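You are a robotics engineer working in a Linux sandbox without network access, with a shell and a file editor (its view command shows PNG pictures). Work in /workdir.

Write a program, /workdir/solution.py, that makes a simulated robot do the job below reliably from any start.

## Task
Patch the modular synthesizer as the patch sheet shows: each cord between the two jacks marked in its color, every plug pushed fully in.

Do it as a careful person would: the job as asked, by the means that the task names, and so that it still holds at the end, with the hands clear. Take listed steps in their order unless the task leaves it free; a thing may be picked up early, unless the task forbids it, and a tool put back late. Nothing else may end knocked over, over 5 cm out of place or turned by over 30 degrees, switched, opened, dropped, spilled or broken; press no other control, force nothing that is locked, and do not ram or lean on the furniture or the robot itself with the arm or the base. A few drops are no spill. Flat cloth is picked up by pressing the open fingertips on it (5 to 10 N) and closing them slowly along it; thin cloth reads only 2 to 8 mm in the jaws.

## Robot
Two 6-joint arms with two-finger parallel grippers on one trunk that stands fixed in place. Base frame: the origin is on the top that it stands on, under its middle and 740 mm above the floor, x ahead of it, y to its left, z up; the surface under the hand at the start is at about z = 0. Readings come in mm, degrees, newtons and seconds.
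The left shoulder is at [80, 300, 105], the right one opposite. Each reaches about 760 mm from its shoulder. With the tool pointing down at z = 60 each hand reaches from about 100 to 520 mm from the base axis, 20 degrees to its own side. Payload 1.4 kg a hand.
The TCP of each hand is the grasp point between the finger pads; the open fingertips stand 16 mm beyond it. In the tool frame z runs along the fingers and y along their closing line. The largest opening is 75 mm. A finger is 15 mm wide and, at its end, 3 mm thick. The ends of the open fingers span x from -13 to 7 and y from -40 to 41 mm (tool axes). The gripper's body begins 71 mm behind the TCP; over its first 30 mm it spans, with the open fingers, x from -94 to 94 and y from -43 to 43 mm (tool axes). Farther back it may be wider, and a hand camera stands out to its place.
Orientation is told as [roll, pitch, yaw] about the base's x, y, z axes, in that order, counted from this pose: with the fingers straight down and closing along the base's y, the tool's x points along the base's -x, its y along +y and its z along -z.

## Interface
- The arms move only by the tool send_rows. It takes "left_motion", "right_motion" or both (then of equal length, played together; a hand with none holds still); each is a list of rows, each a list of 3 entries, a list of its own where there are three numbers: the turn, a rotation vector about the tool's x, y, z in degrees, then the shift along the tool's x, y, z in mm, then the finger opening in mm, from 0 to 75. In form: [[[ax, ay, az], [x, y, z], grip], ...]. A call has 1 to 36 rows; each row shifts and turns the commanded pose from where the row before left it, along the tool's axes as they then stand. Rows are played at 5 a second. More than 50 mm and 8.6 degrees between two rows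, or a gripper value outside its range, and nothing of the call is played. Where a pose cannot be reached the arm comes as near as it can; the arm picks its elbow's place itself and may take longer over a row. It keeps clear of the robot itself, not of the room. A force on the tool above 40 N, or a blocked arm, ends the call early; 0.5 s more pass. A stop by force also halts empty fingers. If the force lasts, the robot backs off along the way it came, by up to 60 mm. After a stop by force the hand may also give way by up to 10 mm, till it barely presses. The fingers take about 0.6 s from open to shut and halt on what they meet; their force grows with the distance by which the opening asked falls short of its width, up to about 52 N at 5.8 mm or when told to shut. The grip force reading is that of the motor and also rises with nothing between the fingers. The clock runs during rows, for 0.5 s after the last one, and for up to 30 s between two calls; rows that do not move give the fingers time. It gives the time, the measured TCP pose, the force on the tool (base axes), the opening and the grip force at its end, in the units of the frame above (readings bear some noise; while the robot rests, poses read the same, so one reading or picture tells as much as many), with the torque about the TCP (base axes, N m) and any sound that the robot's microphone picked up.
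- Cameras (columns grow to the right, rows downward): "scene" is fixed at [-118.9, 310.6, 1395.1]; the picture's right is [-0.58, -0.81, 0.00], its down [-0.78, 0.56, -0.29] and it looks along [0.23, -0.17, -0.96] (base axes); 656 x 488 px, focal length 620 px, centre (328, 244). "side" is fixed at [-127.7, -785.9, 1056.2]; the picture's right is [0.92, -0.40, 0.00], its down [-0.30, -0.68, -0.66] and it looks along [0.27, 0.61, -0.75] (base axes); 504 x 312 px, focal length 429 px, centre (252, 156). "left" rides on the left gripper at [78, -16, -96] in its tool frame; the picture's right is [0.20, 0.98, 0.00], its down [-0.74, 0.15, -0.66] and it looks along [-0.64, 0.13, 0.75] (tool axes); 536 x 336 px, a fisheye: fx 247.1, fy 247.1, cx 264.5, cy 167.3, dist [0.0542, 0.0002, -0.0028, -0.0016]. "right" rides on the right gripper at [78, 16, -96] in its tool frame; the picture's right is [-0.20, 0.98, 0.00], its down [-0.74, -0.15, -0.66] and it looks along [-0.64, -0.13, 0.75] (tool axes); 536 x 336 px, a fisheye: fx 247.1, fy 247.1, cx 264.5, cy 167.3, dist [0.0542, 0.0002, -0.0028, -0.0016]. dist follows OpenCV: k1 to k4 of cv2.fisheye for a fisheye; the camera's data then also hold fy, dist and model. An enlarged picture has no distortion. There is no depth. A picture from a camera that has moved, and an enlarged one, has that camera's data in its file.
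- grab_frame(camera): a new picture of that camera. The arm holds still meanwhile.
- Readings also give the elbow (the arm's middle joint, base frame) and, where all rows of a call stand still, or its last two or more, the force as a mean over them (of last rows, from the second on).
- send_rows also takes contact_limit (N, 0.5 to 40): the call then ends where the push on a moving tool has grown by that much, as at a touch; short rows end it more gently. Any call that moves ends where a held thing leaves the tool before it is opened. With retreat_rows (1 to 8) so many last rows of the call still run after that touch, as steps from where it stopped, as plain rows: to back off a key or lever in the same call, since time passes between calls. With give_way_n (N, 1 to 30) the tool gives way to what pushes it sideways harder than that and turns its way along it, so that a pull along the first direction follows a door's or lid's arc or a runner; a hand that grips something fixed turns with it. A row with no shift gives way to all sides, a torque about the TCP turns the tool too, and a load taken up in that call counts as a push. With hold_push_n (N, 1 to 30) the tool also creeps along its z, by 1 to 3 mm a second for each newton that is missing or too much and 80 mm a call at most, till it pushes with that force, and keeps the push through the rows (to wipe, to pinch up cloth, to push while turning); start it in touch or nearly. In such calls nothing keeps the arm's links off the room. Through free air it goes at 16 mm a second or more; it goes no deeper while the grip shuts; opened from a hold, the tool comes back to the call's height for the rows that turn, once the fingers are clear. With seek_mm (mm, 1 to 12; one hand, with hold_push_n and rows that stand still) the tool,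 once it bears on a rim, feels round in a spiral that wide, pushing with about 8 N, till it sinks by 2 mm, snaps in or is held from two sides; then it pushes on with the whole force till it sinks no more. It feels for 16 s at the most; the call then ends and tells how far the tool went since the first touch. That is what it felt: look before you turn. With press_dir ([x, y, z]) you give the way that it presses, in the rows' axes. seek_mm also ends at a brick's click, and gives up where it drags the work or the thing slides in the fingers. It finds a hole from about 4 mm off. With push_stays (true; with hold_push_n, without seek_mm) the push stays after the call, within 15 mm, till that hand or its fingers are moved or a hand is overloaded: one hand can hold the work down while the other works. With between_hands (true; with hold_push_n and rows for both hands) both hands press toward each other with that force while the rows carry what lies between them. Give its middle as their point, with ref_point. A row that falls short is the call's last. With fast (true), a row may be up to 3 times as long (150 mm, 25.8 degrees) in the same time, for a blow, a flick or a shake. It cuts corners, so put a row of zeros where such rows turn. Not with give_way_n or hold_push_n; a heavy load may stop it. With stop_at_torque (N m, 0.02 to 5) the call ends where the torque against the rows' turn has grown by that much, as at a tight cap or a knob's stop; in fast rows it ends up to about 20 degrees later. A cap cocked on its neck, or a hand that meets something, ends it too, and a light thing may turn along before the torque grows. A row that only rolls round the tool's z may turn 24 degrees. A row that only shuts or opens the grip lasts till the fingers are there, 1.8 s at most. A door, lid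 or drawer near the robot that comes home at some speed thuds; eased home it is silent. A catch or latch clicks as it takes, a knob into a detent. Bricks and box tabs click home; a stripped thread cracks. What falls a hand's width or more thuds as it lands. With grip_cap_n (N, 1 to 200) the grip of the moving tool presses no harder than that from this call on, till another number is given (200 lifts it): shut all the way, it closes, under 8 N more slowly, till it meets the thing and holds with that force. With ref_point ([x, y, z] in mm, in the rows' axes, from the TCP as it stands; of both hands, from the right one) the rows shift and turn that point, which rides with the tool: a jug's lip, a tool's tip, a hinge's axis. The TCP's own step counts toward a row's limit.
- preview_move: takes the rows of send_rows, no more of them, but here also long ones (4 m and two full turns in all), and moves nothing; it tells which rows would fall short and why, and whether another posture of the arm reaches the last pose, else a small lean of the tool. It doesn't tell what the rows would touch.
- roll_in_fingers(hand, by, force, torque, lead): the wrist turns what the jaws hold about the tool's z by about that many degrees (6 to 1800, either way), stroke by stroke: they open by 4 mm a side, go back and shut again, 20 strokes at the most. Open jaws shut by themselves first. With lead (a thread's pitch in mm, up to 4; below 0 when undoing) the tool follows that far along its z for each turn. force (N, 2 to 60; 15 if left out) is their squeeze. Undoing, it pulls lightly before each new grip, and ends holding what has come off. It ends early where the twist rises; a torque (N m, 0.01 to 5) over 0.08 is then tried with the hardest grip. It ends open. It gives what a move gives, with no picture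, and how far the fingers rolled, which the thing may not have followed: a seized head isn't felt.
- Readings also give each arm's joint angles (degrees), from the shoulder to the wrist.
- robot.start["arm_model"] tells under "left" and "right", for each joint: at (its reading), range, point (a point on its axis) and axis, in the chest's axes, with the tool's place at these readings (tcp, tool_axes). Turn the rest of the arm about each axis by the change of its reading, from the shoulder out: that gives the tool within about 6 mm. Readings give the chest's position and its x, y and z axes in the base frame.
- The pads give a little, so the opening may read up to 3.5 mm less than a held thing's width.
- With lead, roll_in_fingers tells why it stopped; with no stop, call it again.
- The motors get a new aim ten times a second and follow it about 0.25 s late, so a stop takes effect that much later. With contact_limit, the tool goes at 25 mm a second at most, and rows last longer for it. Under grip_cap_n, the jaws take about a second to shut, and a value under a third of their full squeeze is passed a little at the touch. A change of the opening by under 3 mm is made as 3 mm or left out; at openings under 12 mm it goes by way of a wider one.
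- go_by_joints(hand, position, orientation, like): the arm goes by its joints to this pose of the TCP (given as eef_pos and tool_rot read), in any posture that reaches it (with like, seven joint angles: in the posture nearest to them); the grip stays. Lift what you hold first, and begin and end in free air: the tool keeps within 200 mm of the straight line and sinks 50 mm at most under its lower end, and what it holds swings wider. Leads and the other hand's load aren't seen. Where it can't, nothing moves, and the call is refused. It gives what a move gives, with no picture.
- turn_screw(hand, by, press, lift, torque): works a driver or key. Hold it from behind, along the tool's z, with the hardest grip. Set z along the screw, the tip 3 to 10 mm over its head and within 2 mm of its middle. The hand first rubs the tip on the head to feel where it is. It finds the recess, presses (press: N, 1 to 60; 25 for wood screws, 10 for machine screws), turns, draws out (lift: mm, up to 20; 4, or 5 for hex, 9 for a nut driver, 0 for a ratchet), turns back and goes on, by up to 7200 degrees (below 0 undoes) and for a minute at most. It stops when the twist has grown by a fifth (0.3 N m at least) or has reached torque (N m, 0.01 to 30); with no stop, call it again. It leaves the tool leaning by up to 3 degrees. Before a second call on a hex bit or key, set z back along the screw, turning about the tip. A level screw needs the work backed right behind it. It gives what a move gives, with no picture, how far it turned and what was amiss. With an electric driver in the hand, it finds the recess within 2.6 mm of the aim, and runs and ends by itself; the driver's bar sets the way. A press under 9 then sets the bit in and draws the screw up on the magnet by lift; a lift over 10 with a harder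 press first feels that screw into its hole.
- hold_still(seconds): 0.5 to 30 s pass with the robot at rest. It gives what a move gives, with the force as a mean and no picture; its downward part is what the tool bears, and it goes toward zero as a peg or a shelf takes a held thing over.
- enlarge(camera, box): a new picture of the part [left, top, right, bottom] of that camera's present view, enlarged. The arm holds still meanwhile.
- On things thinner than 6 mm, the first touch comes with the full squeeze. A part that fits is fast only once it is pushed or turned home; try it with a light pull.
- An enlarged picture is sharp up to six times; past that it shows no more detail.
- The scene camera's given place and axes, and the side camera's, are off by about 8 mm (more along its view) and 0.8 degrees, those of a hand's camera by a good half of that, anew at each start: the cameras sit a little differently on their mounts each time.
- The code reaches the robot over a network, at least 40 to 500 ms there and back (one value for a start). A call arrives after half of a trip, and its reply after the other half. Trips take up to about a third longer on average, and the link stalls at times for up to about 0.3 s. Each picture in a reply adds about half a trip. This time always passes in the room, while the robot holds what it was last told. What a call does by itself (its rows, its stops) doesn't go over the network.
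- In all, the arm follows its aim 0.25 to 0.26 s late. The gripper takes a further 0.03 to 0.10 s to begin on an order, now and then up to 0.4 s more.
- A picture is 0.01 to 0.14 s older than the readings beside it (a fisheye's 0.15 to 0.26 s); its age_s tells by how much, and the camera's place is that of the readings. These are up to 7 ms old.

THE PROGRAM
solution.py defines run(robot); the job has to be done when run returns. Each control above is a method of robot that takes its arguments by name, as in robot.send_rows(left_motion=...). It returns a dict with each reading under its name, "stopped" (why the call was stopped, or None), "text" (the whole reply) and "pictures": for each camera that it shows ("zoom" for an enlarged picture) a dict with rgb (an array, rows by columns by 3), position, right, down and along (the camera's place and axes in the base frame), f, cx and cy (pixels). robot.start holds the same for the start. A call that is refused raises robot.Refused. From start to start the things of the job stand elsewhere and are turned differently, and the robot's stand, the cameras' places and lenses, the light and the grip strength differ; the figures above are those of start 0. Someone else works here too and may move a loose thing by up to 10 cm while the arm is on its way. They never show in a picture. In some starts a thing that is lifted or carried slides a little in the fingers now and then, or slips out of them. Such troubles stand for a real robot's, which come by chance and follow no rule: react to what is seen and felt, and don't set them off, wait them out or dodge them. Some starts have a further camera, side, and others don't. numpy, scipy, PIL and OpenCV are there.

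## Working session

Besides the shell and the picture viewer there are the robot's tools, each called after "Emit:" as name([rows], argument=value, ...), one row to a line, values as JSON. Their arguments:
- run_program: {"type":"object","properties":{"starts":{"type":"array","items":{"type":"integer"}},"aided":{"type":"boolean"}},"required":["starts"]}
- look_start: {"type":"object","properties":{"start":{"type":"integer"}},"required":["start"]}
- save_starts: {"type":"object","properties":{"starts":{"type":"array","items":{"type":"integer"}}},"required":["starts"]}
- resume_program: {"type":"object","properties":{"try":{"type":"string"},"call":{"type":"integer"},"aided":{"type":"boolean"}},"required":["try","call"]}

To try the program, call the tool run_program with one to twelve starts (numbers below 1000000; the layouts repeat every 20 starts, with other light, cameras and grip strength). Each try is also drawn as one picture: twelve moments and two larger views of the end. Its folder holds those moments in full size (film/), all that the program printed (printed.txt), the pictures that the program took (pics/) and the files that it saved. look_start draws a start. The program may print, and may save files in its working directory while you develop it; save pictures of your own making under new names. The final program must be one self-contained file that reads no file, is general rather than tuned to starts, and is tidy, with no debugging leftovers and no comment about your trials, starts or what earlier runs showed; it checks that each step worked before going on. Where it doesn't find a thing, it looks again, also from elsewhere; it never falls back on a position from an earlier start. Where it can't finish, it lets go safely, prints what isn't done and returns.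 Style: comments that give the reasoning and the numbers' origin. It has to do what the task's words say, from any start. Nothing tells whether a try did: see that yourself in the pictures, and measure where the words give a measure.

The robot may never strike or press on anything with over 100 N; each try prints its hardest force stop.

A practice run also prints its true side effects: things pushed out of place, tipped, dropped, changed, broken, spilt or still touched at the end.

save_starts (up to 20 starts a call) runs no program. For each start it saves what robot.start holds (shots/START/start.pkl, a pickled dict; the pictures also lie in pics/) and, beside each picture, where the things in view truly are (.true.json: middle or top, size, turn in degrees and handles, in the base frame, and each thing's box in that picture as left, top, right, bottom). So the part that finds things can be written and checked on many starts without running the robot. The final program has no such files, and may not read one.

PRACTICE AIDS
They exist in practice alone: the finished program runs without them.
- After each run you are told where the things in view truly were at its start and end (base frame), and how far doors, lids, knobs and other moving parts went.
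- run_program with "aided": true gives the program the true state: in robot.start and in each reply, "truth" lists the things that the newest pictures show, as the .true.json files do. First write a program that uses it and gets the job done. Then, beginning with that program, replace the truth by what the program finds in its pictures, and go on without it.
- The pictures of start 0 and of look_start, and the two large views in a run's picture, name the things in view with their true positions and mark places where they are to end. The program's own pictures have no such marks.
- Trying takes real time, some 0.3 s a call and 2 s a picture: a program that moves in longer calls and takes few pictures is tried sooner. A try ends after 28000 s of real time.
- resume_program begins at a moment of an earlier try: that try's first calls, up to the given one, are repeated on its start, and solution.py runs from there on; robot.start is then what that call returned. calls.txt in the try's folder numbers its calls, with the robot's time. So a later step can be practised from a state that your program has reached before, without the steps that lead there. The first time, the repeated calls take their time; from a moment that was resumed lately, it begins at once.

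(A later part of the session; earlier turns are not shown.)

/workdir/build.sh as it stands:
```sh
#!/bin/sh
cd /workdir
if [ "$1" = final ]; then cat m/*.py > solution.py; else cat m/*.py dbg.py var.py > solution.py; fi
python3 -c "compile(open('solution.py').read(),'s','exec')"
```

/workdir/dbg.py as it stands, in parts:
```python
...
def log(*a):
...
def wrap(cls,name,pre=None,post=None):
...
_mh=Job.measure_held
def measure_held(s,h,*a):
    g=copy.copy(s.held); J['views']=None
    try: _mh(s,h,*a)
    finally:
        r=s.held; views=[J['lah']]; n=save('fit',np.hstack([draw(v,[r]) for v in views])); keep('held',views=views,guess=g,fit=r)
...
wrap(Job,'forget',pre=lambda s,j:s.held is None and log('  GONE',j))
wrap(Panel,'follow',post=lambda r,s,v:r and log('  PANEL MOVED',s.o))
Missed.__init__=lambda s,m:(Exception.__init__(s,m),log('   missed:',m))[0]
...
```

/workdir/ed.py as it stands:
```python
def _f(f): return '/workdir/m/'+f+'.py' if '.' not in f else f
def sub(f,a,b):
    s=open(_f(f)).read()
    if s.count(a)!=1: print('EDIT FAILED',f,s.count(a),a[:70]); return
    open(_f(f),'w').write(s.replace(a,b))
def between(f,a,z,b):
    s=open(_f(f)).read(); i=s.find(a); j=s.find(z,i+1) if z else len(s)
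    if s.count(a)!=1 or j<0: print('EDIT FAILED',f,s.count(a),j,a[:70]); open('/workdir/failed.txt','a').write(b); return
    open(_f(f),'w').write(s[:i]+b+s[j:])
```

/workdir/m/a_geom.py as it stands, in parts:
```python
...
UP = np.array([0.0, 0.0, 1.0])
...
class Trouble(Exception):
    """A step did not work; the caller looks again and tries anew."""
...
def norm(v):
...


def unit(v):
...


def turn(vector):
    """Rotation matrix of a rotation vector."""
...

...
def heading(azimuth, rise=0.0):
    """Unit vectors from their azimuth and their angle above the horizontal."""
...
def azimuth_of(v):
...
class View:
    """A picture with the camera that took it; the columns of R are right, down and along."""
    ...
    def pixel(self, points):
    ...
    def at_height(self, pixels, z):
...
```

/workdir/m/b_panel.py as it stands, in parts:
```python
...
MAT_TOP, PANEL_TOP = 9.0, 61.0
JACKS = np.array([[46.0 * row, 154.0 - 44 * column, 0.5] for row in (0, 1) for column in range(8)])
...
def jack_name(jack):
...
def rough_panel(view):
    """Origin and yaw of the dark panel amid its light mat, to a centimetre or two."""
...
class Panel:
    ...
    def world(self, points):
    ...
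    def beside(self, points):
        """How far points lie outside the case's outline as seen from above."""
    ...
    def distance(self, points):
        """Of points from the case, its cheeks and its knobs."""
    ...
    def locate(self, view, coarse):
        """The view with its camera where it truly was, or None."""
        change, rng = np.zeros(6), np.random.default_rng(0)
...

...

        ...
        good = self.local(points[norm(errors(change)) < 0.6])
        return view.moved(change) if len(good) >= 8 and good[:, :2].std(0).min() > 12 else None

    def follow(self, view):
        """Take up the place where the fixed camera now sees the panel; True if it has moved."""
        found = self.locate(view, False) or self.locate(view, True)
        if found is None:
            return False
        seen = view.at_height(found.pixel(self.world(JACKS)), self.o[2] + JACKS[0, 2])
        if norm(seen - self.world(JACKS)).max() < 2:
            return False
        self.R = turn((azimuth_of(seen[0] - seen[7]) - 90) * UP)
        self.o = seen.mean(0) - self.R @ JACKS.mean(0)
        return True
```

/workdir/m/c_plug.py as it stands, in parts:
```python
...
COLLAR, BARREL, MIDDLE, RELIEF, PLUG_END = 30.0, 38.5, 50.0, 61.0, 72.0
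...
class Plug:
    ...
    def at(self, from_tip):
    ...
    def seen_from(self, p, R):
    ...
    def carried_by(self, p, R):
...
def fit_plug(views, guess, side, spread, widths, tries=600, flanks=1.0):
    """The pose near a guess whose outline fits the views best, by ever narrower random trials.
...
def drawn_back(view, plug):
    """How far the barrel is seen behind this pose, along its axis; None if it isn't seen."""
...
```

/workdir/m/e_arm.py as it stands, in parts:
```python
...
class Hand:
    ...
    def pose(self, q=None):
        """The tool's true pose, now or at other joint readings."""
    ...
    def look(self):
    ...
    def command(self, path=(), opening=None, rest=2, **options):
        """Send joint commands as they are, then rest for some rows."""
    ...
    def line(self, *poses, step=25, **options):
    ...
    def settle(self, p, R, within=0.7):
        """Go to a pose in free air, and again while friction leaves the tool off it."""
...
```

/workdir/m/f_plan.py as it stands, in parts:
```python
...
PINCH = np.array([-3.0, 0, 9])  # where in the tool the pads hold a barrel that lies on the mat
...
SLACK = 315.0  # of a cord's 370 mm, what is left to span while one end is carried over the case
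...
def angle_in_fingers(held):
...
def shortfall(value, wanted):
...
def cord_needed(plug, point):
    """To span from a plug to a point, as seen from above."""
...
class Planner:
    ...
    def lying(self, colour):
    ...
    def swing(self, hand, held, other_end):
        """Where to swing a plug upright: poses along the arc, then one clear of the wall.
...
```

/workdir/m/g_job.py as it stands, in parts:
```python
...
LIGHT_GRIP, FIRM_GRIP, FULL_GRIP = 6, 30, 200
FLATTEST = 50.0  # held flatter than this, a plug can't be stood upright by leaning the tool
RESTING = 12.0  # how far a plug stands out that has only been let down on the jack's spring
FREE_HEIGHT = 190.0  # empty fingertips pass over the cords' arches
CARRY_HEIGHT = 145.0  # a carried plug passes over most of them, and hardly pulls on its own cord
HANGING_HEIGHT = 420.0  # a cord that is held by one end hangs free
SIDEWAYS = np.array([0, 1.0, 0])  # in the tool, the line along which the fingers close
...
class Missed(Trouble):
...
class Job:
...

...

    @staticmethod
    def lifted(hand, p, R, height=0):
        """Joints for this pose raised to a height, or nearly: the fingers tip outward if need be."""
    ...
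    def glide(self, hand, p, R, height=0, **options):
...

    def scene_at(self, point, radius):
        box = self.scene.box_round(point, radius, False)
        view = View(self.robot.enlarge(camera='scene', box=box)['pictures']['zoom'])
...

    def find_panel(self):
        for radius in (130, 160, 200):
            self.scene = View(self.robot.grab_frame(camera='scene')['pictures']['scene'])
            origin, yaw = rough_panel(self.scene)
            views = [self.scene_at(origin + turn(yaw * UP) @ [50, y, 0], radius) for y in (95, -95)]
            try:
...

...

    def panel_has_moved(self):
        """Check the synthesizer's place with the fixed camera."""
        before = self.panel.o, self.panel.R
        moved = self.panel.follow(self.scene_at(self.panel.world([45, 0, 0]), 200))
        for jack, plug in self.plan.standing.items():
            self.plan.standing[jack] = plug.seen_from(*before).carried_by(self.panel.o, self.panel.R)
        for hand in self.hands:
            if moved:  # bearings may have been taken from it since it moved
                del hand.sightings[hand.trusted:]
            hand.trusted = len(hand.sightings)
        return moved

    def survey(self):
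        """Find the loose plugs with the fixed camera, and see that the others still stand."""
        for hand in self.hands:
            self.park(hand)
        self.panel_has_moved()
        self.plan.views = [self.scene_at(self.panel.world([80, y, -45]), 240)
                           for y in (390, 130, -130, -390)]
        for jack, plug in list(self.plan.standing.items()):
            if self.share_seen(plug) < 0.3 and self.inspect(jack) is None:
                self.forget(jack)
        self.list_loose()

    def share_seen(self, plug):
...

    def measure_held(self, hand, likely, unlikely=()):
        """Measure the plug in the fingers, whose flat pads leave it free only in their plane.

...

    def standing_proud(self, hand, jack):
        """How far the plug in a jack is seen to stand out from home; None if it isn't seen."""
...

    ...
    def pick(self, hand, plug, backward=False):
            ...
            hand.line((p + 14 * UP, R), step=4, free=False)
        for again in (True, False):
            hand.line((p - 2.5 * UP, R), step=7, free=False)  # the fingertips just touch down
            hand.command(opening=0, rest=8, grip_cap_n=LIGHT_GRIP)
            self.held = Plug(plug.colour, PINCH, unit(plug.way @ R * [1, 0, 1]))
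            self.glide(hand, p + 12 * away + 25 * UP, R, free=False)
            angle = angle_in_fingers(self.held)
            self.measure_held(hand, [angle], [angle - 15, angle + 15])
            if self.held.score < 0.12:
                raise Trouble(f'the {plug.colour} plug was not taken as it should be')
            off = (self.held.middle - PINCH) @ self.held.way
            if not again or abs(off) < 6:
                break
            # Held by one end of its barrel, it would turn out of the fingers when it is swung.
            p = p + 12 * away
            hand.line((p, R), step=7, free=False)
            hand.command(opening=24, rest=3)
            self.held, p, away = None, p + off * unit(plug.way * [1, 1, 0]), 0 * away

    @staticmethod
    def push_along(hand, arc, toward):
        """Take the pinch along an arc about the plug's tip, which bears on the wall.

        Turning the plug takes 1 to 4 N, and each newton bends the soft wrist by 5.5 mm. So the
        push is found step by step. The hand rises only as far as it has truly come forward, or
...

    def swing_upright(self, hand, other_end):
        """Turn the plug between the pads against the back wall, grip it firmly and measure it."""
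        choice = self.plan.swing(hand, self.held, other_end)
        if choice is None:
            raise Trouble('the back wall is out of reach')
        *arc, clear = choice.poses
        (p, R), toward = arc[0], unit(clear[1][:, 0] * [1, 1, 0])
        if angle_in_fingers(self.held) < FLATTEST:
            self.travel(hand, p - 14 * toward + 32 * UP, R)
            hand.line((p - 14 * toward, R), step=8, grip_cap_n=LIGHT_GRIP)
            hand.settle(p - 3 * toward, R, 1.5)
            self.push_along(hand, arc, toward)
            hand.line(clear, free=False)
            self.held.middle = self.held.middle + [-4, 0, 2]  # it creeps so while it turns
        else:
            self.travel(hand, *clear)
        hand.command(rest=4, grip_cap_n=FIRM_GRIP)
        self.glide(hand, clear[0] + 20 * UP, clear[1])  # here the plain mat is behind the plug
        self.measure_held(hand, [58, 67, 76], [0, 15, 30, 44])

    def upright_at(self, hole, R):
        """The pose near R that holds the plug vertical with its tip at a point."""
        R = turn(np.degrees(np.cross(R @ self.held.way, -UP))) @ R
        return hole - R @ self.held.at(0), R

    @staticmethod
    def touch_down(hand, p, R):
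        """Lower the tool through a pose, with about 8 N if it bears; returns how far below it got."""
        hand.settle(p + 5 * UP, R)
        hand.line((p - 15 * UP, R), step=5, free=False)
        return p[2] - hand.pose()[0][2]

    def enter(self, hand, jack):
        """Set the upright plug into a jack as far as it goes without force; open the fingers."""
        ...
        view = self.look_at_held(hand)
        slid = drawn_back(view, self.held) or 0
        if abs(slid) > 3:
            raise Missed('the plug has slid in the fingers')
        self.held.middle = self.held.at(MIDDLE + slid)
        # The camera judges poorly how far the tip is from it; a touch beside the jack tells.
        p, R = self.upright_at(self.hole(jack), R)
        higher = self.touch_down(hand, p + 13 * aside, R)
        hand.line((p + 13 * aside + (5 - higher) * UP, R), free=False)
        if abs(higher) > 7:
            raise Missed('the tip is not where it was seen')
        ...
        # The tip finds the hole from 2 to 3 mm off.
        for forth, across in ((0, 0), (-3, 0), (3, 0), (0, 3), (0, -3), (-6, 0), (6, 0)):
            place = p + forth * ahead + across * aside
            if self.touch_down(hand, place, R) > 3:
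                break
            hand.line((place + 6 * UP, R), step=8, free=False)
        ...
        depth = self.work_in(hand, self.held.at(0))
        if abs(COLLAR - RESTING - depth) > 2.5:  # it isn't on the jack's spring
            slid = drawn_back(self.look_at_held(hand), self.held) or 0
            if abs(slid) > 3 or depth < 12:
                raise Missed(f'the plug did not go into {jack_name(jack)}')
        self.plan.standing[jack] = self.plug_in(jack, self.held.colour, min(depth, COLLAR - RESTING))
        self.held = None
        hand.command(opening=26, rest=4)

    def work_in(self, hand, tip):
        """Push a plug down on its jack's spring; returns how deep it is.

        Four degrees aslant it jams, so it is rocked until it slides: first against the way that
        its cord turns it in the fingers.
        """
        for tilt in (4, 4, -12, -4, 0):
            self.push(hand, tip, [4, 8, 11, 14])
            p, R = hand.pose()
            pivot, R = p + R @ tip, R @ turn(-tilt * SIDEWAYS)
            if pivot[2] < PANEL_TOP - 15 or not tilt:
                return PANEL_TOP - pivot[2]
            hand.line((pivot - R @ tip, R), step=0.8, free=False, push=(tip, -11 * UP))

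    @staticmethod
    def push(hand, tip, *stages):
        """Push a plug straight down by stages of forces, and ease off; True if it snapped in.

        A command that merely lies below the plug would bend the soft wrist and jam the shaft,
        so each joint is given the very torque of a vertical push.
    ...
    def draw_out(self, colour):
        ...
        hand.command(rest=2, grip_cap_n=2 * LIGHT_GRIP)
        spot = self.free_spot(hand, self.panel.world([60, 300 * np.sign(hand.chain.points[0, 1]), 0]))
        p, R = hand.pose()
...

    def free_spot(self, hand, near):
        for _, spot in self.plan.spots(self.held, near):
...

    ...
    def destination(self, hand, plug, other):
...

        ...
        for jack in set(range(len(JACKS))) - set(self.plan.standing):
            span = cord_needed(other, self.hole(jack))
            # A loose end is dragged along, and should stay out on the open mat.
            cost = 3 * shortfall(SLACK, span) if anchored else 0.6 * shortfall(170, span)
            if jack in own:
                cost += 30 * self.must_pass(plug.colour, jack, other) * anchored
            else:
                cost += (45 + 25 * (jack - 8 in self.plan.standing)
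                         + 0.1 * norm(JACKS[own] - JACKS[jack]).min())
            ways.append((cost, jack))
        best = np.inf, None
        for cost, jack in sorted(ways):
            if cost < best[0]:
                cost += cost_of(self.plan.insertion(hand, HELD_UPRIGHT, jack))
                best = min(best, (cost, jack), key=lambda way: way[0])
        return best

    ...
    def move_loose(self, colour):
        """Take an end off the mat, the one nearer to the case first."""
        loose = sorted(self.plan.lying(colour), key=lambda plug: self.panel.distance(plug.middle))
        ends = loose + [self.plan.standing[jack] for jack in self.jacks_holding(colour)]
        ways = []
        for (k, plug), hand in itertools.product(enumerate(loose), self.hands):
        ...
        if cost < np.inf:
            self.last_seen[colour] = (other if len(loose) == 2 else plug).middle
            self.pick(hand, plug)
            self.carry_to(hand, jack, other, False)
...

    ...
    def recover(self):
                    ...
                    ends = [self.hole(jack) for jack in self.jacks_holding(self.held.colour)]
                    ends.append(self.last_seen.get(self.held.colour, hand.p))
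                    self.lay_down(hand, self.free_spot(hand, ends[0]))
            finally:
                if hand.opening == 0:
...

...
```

```bash
cd /workdir && cat > e1.py <<'E'
from ed import *
# ---- the panel
sub('b_panel','''        """The view with its camera where it truly was, or None."""''','''        """The view with its camera where it truly was, or None; its maps count the marks found."""''')
sub('b_panel','''        return view.moved(change) if len(good) >= 8 and good[:, :2].std(0).min() > 12 else None
''','''        view.maps['marks'] = len(good)
        return view.moved(change) if len(good) >= 8 and good[:, :2].std(0).min() > 12 else None
''')
between('b_panel','    def follow(self, view):',None,'''    def follow(self, view):
        """Take up the place where the fixed camera sees the panel; returns how many marks agree."""
        found = self.locate(view, False) or self.locate(view, True)
        if found is None:
            return 0
        seen = view.at_height(found.pixel(self.world(JACKS)), self.o[2] + JACKS[0, 2])
        if norm(seen - self.world(JACKS)).max() > 2:
            self.R = turn((azimuth_of(seen[0] - seen[7]) - 90) * UP)
            self.o = seen.mean(0) - self.R @ JACKS.mean(0)
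        return found.maps['marks']


''')
between('g_job','    def panel_has_moved(self):','    def survey(self):','''    def panel_has_moved(self):
        """Check the synthesizer's place with the fixed camera."""
        def follow(panel):
            return panel.follow(self.scene_at(panel.world([45, 0, 0]), 200))

        panel, before = self.panel, copy.copy(self.panel)
        marks = follow(panel)
        if not marks or norm(panel.o - before.o) > 2:
            # After a long shift, labels may be taken for their neighbours: try the outline too.
            other = copy.copy(before)
            other.o, yaw = rough_panel(self.whole_scene())
            other.R = turn(yaw * UP)
            if follow(other) > marks:
                panel.o, panel.R = other.o, other.R
        for jack, plug in self.plan.standing.items():
            self.plan.standing[jack] = plug.seen_from(before.o, before.R).carried_by(panel.o, panel.R)
        moved = norm(panel.world(JACKS) - before.world(JACKS)).max() > 2
        for hand in self.hands:
            if moved:  # bearings may have been taken from it since it moved
                del hand.sightings[hand.trusted:]
            hand.trusted = len(hand.sightings)
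        return moved

''')
sub('g_job','''    def scene_at(self, point, radius):
''','''    def whole_scene(self):
        return View(self.robot.grab_frame(camera='scene')['pictures']['scene'])

    def scene_at(self, point, radius):
''')
sub('g_job','''            self.scene = View(self.robot.grab_frame(camera='scene')['pictures']['scene'])
            origin, yaw = rough_panel(self.scene)
''','''            origin, yaw = rough_panel(self.whole_scene())
''')
# ---- the plug in the fingers
between('g_job','    def measure_held(self','    def standing_proud','''    def measure_held(self, hand, likely, unlikely):
        """Measure the plug in the fingers, whose flat pads leave it free only in their plane.

        It is looked for near the given angles; at an unlikely one it has to fit clearly better.
        Returns whether it is there: a true fit scores about 0.3, a false one under 0.15.
        """
        views, held = [self.look_at_held(hand)], self.held
        fits = [(fit.score - 0.04 * (angle in unlikely), fit) for angle in (*likely, *unlikely)
                for fit in [fit_plug(
                    views, Plug(held.colour, held.middle * [1, 0, 1], heading(0, angle)), SIDEWAYS,
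                    [5, 1, 2, 0.7, 4], FINE[1:], flanks=0)]]
        self.held = max(fits, key=lambda pair: pair[0])[1]
        return 11 < hand.width < 15 and self.held.score > 0.16

''')
between('g_job','''        for again in (True, False):
            hand.line((p - 2.5 * UP, R)''','    @staticmethod\n    def push_along','''        for again in (True, False):
            hand.line((p - 2.5 * UP, R), step=7, free=False)  # the fingertips just touch down
            hand.command(opening=0, rest=8, grip_cap_n=LIGHT_GRIP)
            if hand.width < 11:
                break
            self.held = Plug(plug.colour, PINCH, unit(plug.way @ R * [1, 0, 1]))
            p = p + 12 * away
            self.glide(hand, p + 25 * UP, R, free=False)
            angle = angle_in_fingers(self.held)
            taken = self.measure_held(hand, [angle], [angle - 15, angle + 15])
            off = (self.held.middle - PINCH) @ self.held.way
            if taken and (abs(off) < 6 or not again):
                return
            # Held by one end of its barrel, it would turn out of the fingers when it is swung.
            # And whatever else may be in them is put back, not carried off.
            hand.line((p, R), step=7, free=False)
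            hand.command(opening=24, rest=3)
            self.held, p, away = None, p + off * unit(plug.way * [1, 1, 0]), 0 * away
            if not taken:
                break
        raise Trouble(f'the {plug.colour} plug was not taken as it should be')

''')
between('g_job','    def swing_upright(self','    def upright_at','''    def swing_upright(self, hand, other_end):
        """Turn the plug between the pads against the back wall, grip it firmly and measure it."""
        def planned():
            choice = self.plan.swing(hand, self.held, other_end)
            if choice is None:
                raise Trouble('the back wall is out of reach')
            *arc, clear = choice.poses
            return arc, clear, unit(clear[1][:, 0] * [1, 1, 0])

        arc, clear, toward = planned()
        angle = angle_in_fingers(self.held)
        if angle < FLATTEST:
            self.travel(hand, arc[0][0] - 14 * toward + 32 * UP, arc[0][1])
            # On the way its cord may have turned it. Pointing upward, it would swing the wrong way.
            if not self.measure_held(hand, [angle], [angle - 36, angle - 18, angle + 18]) or \\
                    angle_in_fingers(self.held) < -22:
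                raise Trouble(f'the {self.held.colour} plug has turned in the fingers')
            arc, clear, toward = planned()
            p, R = arc[0]
            hand.line((p - 14 * toward + 32 * UP, R), (p - 14 * toward, R), step=8,
                      grip_cap_n=LIGHT_GRIP)
            hand.settle(p - 3 * toward, R, 1.5)
            self.push_along(hand, arc, toward)
            hand.line(clear, free=False)
            self.held.middle = self.held.middle + [-4, 0, 2]  # it creeps so while it turns
        else:
            self.travel(hand, *clear)
        hand.command(rest=4, grip_cap_n=FIRM_GRIP)
        self.glide(hand, clear[0] + 20 * UP, clear[1])  # here the plain mat is behind the plug
        if not self.measure_held(hand, [58, 67, 76], [0, 15, 30, 44]):
            raise Trouble(f'the {self.held.colour} plug has turned in the fingers')

''')
sub('g_job','''        slid = drawn_back(view, self.held) or 0
        if abs(slid) > 3:
            raise Missed('the plug has slid in the fingers')
''','''        slid = drawn_back(view, self.held)
        if slid is None or abs(slid) > 5:
            raise Missed('the plug has slid in the fingers')
''')
sub('g_job','''        higher = self.touch_down(hand, p + 13 * aside, R)
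''','''        higher = self.touch_down(hand, p + 13 * aside, R) - GIVE
''')
sub('g_job','''        if abs(higher) > 7:''','''        if abs(higher) > 6:''')
sub('g_job','''        for forth, across in ((0, 0), (-3, 0), (3, 0), (0, 3), (0, -3), (-6, 0), (6, 0)):
            place = p + forth * ahead + across * aside
            if self.touch_down(hand, place, R) > 3:
''','''        for forth, across in ((0, 0), (3, 0), (-3, 0), (0, 3), (0, -3)):
            place = p + forth * ahead + across * aside
            if self.touch_down(hand, place, R) > GIVE + 4:
''')
between('g_job','        if abs(COLLAR - RESTING - depth) > 2.5:','    @staticmethod\n    def push(hand','''        if abs(COLLAR - RESTING - depth) > 2.5:  # it isn't on the jack's spring
            slid = drawn_back(self.look_at_held(hand), self.held)
            if slid is None or abs(slid) > 3 or not 13 < depth < 22:
                raise Missed(f'the plug did not go into {jack_name(jack)}')
        depth = min(depth, COLLAR - RESTING)
        self.plan.standing[jack], self.held = self.plug_in(jack, self.held.colour, depth), None
        hand.command(opening=26, rest=4)

    def work_in(self, hand, tip):
        """Push a plug down on its jack's spring; returns how deep it is.

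        Four degrees aslant it jams, so it is rocked for as long as that helps: first against the
        way that it tends to turn in the fingers, and back only if the tip is too deep to skid.
        """
        depth, tilt = -np.inf, 4
        for rocks_left in range(4, -1, -1):
            self.push(hand, tip, [4, 8, 11, 14])
            p, R = hand.pose()
            pivot = p + R @ tip
            gain, depth = PANEL_TOP - pivot[2] - depth, PANEL_TOP - pivot[2]
            if depth > 16 or not rocks_left or gain < 0.8 and (tilt < 0 or depth < 9):
                return depth
            tilt = -8 if gain < 0.8 else 4 * np.sign(tilt)
            R = R @ turn(-tilt * SIDEWAYS)
            hand.line((pivot - R @ tip, R), step=0.8, free=False, push=(tip, -11 * UP))

''')
sub('g_job','''FREE_HEIGHT = 190.0''','''GIVE = 1.4  # how much deeper the tip reads than it is when it bears with 8 N
FREE_HEIGHT = 190.0''')
sub('g_job','HANGING_HEIGHT = 420.0','HANGING_HEIGHT = 520.0')
between('g_job',"        spot = self.free_spot(hand, self.panel.world([60, 300",'    def free_spot','''        outward = self.panel.R[:, 1] * np.sign(hand.chain.points[0, 1])
        spot = self.free_spot(hand, self.panel.world([190, 0, 0]) + 300 * outward)
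        # Set down in front of the spot, the hanging plug falls over with its tip to the robot.
        self.last_seen[colour] = spot.at(-80) + 60 * outward
        p, R = hand.pose()
        for point in (p, self.last_seen[colour]):
            self.glide(hand, point, R, HANGING_HEIGHT, free=False)
        self.glide(hand, point, R, HANGING_HEIGHT - 150, free=False)
        self.lay_down(hand, spot)

''')
between('g_job',"            span = cord_needed(other, self.hole(jack))","            ways.append((cost, jack))",'''            span = cord_needed(other, self.hole(jack))
            if anchored:
                cost = 3 * shortfall(SLACK, span)
            else:  # it is dragged to within about 215 mm, and should stay out on the open mat
                end = self.hole(jack) + (other.at(PLUG_END) - self.hole(jack)) * min(215 / span, 1)
                cost = 1.5 * shortfall(self.panel.beside(end), 75) + shortfall(170, span) ** 2 / 900
            if jack in own:
                cost += 30 * self.must_pass(plug.colour, jack, other) * anchored
            else:
                # A cord from the jack in front would be caught in the fingers and carried off.
                far = norm(JACKS[own] - JACKS[jack]).max()
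                cost += (45 + 60 * (jack - 8 in self.plan.standing) + 0.1 * far
                         + 0.3 * shortfall(280, far))
''')
sub('g_job','''        """Take an end off the mat, the one nearer to the case first."""
        loose = sorted(self.plan.lying(colour), key=lambda plug: self.panel.distance(plug.middle))
        ends = loose + [self.plan.standing[jack] for jack in self.jacks_holding(colour)]
''','''        """Take an end off the mat: the one nearer to the case, or after a failure the other."""
        loose = sorted(self.plan.lying(colour), key=lambda plug: self.panel.distance(plug.middle))
        ends = loose + [self.plan.standing[jack] for jack in self.jacks_holding(colour)]
        if len(loose) == 2 and self.failures[colour] % 2:
            loose, ends = loose[1:], ends[::-1]
''')
sub('g_job','''            self.last_seen[colour] = (other if len(loose) == 2 else plug).middle
''','''            self.last_seen[colour] = (plug if self.jacks_holding(colour) else other).middle
''')
sub('g_job','''                    ends.append(self.last_seen.get(self.held.colour, hand.p))
''','''                    ends.append(self.last_seen.get(self.held.colour, hand.p))
                    hand.command(rest=1, grip_cap_n=LIGHT_GRIP)  # its cord may be snagged
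''')
# ---- logging
sub('dbg.py','''    try: _mh(s,h,*a)
    finally:''','''    try: return _mh(s,h,*a)
    finally:''')
sub('dbg.py',"wrap(Panel,'follow',post=lambda r,s,v:r and log('  PANEL MOVED',s.o))","wrap(Job,'panel_has_moved',post=lambda r,s:r and log('  PANEL MOVED',s.panel.o))")
E
python3 e1.py
cat > var.py <<'E'
def VARIANT(s):
    n=[0]; over=[15]
    def T(h):
        if s.held is None: return ''
        h.look(); p,R=h.pose(); w=R@s.held.way; ah=unit(R[:,0]*[1,1,0])
        return tilt(h,s.held.colour).split('/')[0]+'/%.1f,%.1f'%(np.degrees(w@ah),np.degrees(w@np.cross(UP,ah)))
    def td(h,p,R):
        h.settle(p+5*UP,R); a=T(h); f=h.force; q=h.pose()
        h.line((p-over[0]*UP,R),step=5,free=False); r=p[2]-h.pose()[0][2]
        P,Q=h.pose(); d=(P+Q@s.held.at(0))-(p+R@s.held.at(0)); ah=unit(R[:,0]*[1,1,0])
        log('   ',a,'t%.1f'%r,'tip%.1f,%.1f,%.1f'%(d@ah,d@np.cross(UP,ah),d[2]),'f%.0f'%(h.force-f)[2],T(h)); return r
    Job.touch_down=staticmethod(td)
    pu=Job.push
    def push(h,tip,*f):
        r=pu(h,tip,*f)
        if s.held is not None: log('   ',T(h))
        return r
    Job.push=staticmethod(push)
    def pre(s_,h,j):
        n[0]+=1; over[0]=(15,10)[(n[0]+int(s.panel.o[1]))%2]; log('over',over[0])
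    wrap(Job,'enter',pre=pre)
    class Stop(BaseException): pass
    def sv(s_):
        if max(h.reply['time'] for h in s.hands)>800: raise RuntimeError('stop')
    wrap(Job,'survey',pre=sv)
E
./build.sh
```

```text
(no output)
```

Emit:
run_program(starts=[401,404,406,409,412,418], aided=true)

```text
start 401: the program ran to its end; ended at 839 s after 528 calls; force stops 0; side effects: none; picture: runs/025_start401/film.png
truly, at the start (base frame, mm): red patch cord middle [380.0, -247.0, 12.0]; red patch plug middle [252.0, -228.0, 16.0], turned -89.0 degrees; red patch plug middle [253.0, -268.0, 16.0], turned -89.0 degrees; yellow patch cord middle [373.0, 323.0, 12.0]; yellow patch plug middle [245.0, 342.0, 16.0], turned -89.0 degrees; yellow patch plug middle [245.0, 302.0, 16.0], turned -89.0 degrees; blue patch cord middle [371.0, 483.0, 12.0]; blue patch plug middle [242.0, 502.0, 16.0], turned -89.0 degrees; blue patch plug middle [243.0, 462.0, 16.0], turned -89.0 degrees; green patch cord middle [372.0, 404.0, 12.0]; green patch plug middle [243.0, 422.0, 16.0], turned -89.0 degrees; green patch plug middle [244.0, 382.0, 16.0], turned -89.0 degrees; orange patch cord middle [382.0, -327.0, 12.0]; orange patch plug middle [253.0, -308.0, 16.0], turned -89.0 degrees; orange patch plug middle [254.0, -348.0, 16.0], turned -89.0 degrees; purple patch cord middle [379.0, -167.0, 12.0]
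truly, at the end (base frame, mm): red patch cord middle [255.0, 225.0, 87.0]; red patch plug middle [298.0, 144.0, 67.0], turned -78.0 degrees; red patch plug middle [251.0, 231.0, 67.0], turned 33.0 degrees; yellow patch cord middle [363.0, 222.0, 90.0]; yellow patch plug middle [300.0, 317.0, 17.0], turned -120.0 degrees; yellow patch plug middle [252.0, 187.0, 67.0], turned -74.0 degrees; blue patch cord middle [371.0, 483.0, 12.0]; blue patch plug middle [242.0, 501.0, 16.0], turned -89.0 degrees; blue patch plug middle [243.0, 462.0, 16.0], turned -89.0 degrees; green patch cord middle [372.0, 404.0, 12.0]; green patch plug middle [243.0, 422.0, 16.0], turned -89.0 degrees; green patch plug middle [244.0, 382.0, 16.0], turned -89.0 degrees; orange patch cord middle [381.0, -327.0, 12.0]; orange patch plug middle [253.0, -308.0, 16.0], turned -89.0 degrees; orange patch plug middle [253.0, -348.0, 16.0], turned -90.0 degrees; purple patch cord middle [380.0, -166.0, 12.0]

start 404: the program ran to its end; ended at 926 s after 583 calls; force stops 1, the hardest at 40 N; side effects: patch green is still touched; picture: runs/025_start404/film.png
truly, at the start (base frame, mm): red patch cord middle [370.0, -244.0, 12.0]; red patch plug middle [243.0, -221.0, 16.0], turned -91.0 degrees; red patch plug middle [242.0, -261.0, 16.0], turned -91.0 degrees; yellow patch cord middle [384.0, 326.0, 12.0]; yellow patch plug middle [257.0, 349.0, 16.0], turned -91.0 degrees; yellow patch plug middle [256.0, 309.0, 16.0], turned -91.0 degrees; blue patch cord middle [388.0, 486.0, 12.0]; blue patch plug middle [260.0, 509.0, 16.0], turned -91.0 degrees; blue patch plug middle [259.0, 469.0, 16.0], turned -91.0 degrees; green patch cord middle [386.0, 406.0,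 12.0]; green patch plug middle [259.0, 429.0, 16.0], turned -91.0 degrees; green patch plug middle [258.0, 389.0, 16.0], turned -91.0 degrees; orange patch cord middle [368.0, -324.0, 12.0]; orange patch plug middle [241.0, -301.0, 16.0], turned -91.0 degrees; orange patch plug middle [240.0, -341.0, 16.0], turned -91.0 degrees; purple patch cord middle [372.0, -164.0, 12.0]
truly, at the end (base frame, mm): red patch cord middle [318.0, 244.0, 86.0]; red patch plug middle [259.0, 238.0, 67.0], turned -91.0 degrees; red patch plug middle [303.0, 149.0, 67.0], turned -50.0 degrees; yellow patch cord middle [314.0, 91.0, 105.0]; yellow patch plug middle [300.0, 61.0, 67.0], turned -104.0 degrees; yellow patch plug middle [258.0, 194.0, 67.0], turned -70.0 degrees; blue patch cord middle [388.0, 486.0, 12.0]; blue patch plug middle [261.0, 509.0, 16.0], turned -92.0 degrees; blue patch plug middle [260.0, 469.0, 16.0], turned -93.0 degrees; green patch cord middle [260.0, 9.0, 106.0]; green patch plug middle [297.0, -71.0, 69.0], turned -137.0 degrees; green patch plug middle [257.0, 149.0, 80.0], turned -109.0 degrees; orange patch cord middle [368.0, -324.0, 12.0]; orange patch plug middle [240.0, -301.0, 16.0], turned -90.0 degrees; orange patch plug middle [240.0, -341.0, 16.0], turned -91.0 degrees; purple patch cord middle [372.0, -164.0, 12.0]

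start 406: the program ran to its end; ended at 855 s after 447 calls; force stops 0; side effects: none; picture: runs/025_start406/film.png
truly, at the start (base frame, mm): red patch cord middle [363.0, -241.0, 12.0]; red patch plug middle [235.0, -220.0, 16.0], turned -90.0 degrees; red patch plug middle [235.0, -260.0, 16.0], turned -90.0 degrees; yellow patch cord middle [366.0, 329.0, 12.0]; yellow patch plug middle [238.0, 350.0, 16.0], turned -90.0 degrees; yellow patch plug middle [238.0, 310.0, 16.0], turned -90.0 degrees; blue patch cord middle [367.0, 489.0, 12.0]; blue patch plug middle [239.0, 510.0, 16.0], turned -90.0 degrees; blue patch plug middle [239.0, 470.0, 16.0], turned -90.0 degrees; green patch cord middle [366.0, 410.0, 12.0]; green patch plug middle [238.0, 430.0, 16.0], turned -90.0 degrees; green patch plug middle [238.0, 390.0, 16.0], turned -90.0 degrees; orange patch cord middle [363.0, -321.0, 12.0]; orange patch plug middle [235.0, -300.0, 16.0], turned -90.0 degrees; orange patch plug middle [235.0, -340.0, 16.0], turned -90.0 degrees; purple patch cord middle [364.0, -161.0, 12.0]
truly, at the end (base frame, mm): red patch cord middle [337.0, 209.0, 93.0]; red patch plug middle [288.0, 150.0, 67.0], turned -15.0 degrees; red patch plug middle [242.0, 239.0, 67.0], turned -122.0 degrees; yellow patch cord middle [366.0, 329.0, 12.0]; yellow patch plug middle [239.0, 350.0, 16.0], turned -90.0 degrees; yellow patch plug middle [238.0, 310.0, 16.0], turned -90.0 degrees; blue patch cord middle [367.0, 489.0, 12.0]; blue patch plug middle [239.0, 510.0, 16.0], turned -90.0 degrees; blue patch plug middle [238.0, 470.0, 16.0], turned -90.0 degrees; green patch cord middle [366.0, 410.0, 12.0]; green patch plug middle [238.0, 430.0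, 16.0], turned -90.0 degrees; green patch plug middle [238.0, 390.0, 16.0], turned -90.0 degrees; orange patch cord middle [363.0, -321.0, 12.0]; orange patch plug middle [235.0, -300.0, 16.0], turned -90.0 degrees; orange patch plug middle [235.0, -340.0, 16.0], turned -90.0 degrees; purple patch cord middle [364.0, -161.0, 12.0]

start 409: the program ran to its end; ended at 947 s after 617 calls; force stops 0; side effects: patch yellow is still touched; picture: runs/025_start409/film.png
truly, at the start (base frame, mm): red patch cord middle [360.0, -198.0, 12.0]; red patch plug middle [233.0, -173.0, 16.0], turned -92.0 degrees; red patch plug middle [231.0, -213.0, 16.0], turned -92.0 degrees; yellow patch cord middle [383.0, 372.0, 12.0]; yellow patch plug middle [255.0, 396.0, 16.0], turned -92.0 degrees; yellow patch plug middle [254.0, 357.0, 16.0], turned -92.0 degrees; blue patch cord middle [389.0, 531.0, 12.0]; blue patch plug middle [262.0, 556.0, 16.0], turned -92.0 degrees; blue patch plug middle [260.0, 516.0, 16.0], turned -92.0 degrees; green patch cord middle [386.0, 452.0, 12.0]; green patch plug middle [258.0, 476.0, 16.0], turned -92.0 degrees; green patch plug middle [257.0, 437.0, 16.0], turned -92.0 degrees; orange patch cord middle [357.0, -278.0, 12.0]; orange patch plug middle [230.0, -253.0, 16.0], turned -92.0 degrees; orange patch plug middle [228.0, -293.0, 16.0], turned -92.0 degrees; purple patch cord middle [363.0, -118.0, 12.0]
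truly, at the end (base frame, mm): red patch cord middle [273.0, 237.0, 93.0]; red patch plug middle [256.0, 285.0, 67.0], turned -23.0 degrees; red patch plug middle [298.0, 196.0, 67.0], turned -66.0 degrees; yellow patch cord middle [271.0, 125.0, 99.0]; yellow patch plug middle [295.0, 108.0, 67.0], turned -134.0 degrees; yellow patch plug middle [254.0, 241.0, 67.0], turned -89.0 degrees; blue patch cord middle [389.0, 531.0, 12.0]; blue patch plug middle [262.0, 557.0, 16.0], turned -92.0 degrees; blue patch plug middle [260.0, 517.0, 16.0], turned -93.0 degrees; green patch cord middle [386.0, 452.0, 12.0]; green patch plug middle [258.0, 476.0, 16.0], turned -92.0 degrees; green patch plug middle [257.0, 437.0, 16.0], turned -91.0 degrees; orange patch cord middle [357.0, -278.0, 12.0]; orange patch plug middle [230.0, -253.0, 16.0], turned -92.0 degrees; orange patch plug middle [228.0, -293.0, 16.0], turned -92.0 degrees; purple patch cord middle [364.0, -118.0, 12.0]

start 412: the program ran to its end; ended at 864 s after 487 calls; force stops 1, the hardest at 40 N; side effects: none; picture: runs/025_start412/film.png
truly, at the start (base frame, mm): red patch cord middle [367.0, -253.0, 12.0]; red patch plug middle [239.0, -229.0, 16.0], turned -92.0 degrees; red patch plug middle [238.0, -269.0, 16.0], turned -92.0 degrees; yellow patch cord middle [382.0, 317.0, 12.0]; yellow patch plug middle [255.0, 341.0, 16.0], turned -92.0 degrees; yellow patch plug middle [253.0, 301.0, 16.0], turned -92.0 degrees; blue patch cord middle [386.0, 477.0, 12.0]; blue patch plug middle [259.0, 501.0, 16.0], turned -92.0 degrees; blue patch plug middle [258.0, 461.0, 16.0], turned -92.0 degrees; green patch cord middle [384.0, 397.0, 12.0]; green patch plug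 middle [257.0, 421.0, 16.0], turned -92.0 degrees; green patch plug middle [256.0, 381.0, 16.0], turned -92.0 degrees; orange patch cord middle [364.0, -333.0, 12.0]; orange patch plug middle [237.0, -309.0, 16.0], turned -92.0 degrees; orange patch plug middle [236.0, -349.0, 16.0], turned -92.0 degrees; purple patch cord middle [369.0, -173.0, 12.0]
truly, at the end (base frame, mm): red patch cord middle [279.0, 243.0, 82.0]; red patch plug middle [256.0, 230.0, 67.0], turned -74.0 degrees; red patch plug middle [300.0, 141.0, 67.0], turned 30.0 degrees; yellow patch cord middle [371.0, 205.0, 87.0]; yellow patch plug middle [323.0, 309.0, 17.0], turned -125.0 degrees; yellow patch plug middle [255.0, 186.0, 67.0], turned -106.0 degrees; blue patch cord middle [386.0, 477.0, 12.0]; blue patch plug middle [259.0, 501.0, 16.0], turned -93.0 degrees; blue patch plug middle [258.0, 460.0, 16.0], turned -91.0 degrees; green patch cord middle [384.0, 397.0, 12.0]; green patch plug middle [257.0, 420.0, 16.0], turned -92.0 degrees; green patch plug middle [255.0, 380.0, 16.0], turned -91.0 degrees; orange patch cord middle [364.0, -333.0, 12.0]; orange patch plug middle [237.0, -309.0, 16.0], turned -91.0 degrees; orange patch plug middle [236.0, -349.0, 16.0], turned -92.0 degrees; purple patch cord middle [369.0, -172.0, 12.0]

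start 418: the program ran to its end; ended at 862 s after 537 calls; force stops 0; side effects: none; picture: runs/025_start418/film.png
truly, at the start (base frame, mm): red patch cord middle [365.0, -144.0, 12.0]; red patch plug middle [237.0, -123.0, 16.0], turned -90.0 degrees; red patch plug middle [237.0, -162.0, 16.0], turned -90.0 degrees; yellow patch cord middle [370.0, 426.0, 12.0]; yellow patch plug middle [242.0, 447.0, 16.0], turned -90.0 degrees; yellow patch plug middle [242.0, 407.0, 16.0], turned -90.0 degrees; blue patch cord middle [371.0, 586.0, 12.0]; blue patch plug middle [243.0, 607.0, 16.0], turned -90.0 degrees; blue patch plug middle [243.0, 567.0, 16.0], turned -90.0 degrees; green patch cord middle [371.0, 507.0, 12.0]; green patch plug middle [243.0, 527.0, 16.0], turned -90.0 degrees; green patch plug middle [242.0, 487.0, 16.0], turned -90.0 degrees; orange patch cord middle [364.0, -224.0, 12.0]; orange patch plug middle [236.0, -203.0, 16.0], turned -90.0 degrees; orange patch plug middle [236.0, -243.0, 16.0], turned -90.0 degrees; purple patch cord middle [366.0, -64.0, 12.0]
truly, at the end (base frame, mm): red patch cord middle [228.0, 298.0, 80.0]; red patch plug middle [291.0, 248.0, 67.0], turned 14.0 degrees; red patch plug middle [246.0, 336.0, 67.0], turned -98.0 degrees; yellow patch cord middle [254.0, 173.0, 98.0]; yellow patch plug middle [290.0, 160.0, 67.0], turned -103.0 degrees; yellow patch plug middle [245.0, 292.0, 67.0], turned -177.0 degrees; blue patch cord middle [371.0, 586.0, 12.0]; blue patch plug middle [243.0, 607.0, 16.0], turned -90.0 degrees; blue patch plug middle [243.0, 567.0, 16.0], turned -90.0 degrees; green patch cord middle [371.0, 506.0, 12.0]; green patch plug middle [243.0, 527.0,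 16.0], turned -91.0 degrees; green patch plug middle [242.0, 487.0, 16.0], turned -92.0 degrees; orange patch cord middle [365.0, -224.0, 12.0]; orange patch plug middle [237.0, -203.0, 16.0], turned -90.0 degrees; orange patch plug middle [236.0, -243.0, 16.0], turned -91.0 degrees; purple patch cord middle [366.0, -64.0, 12.0]
```

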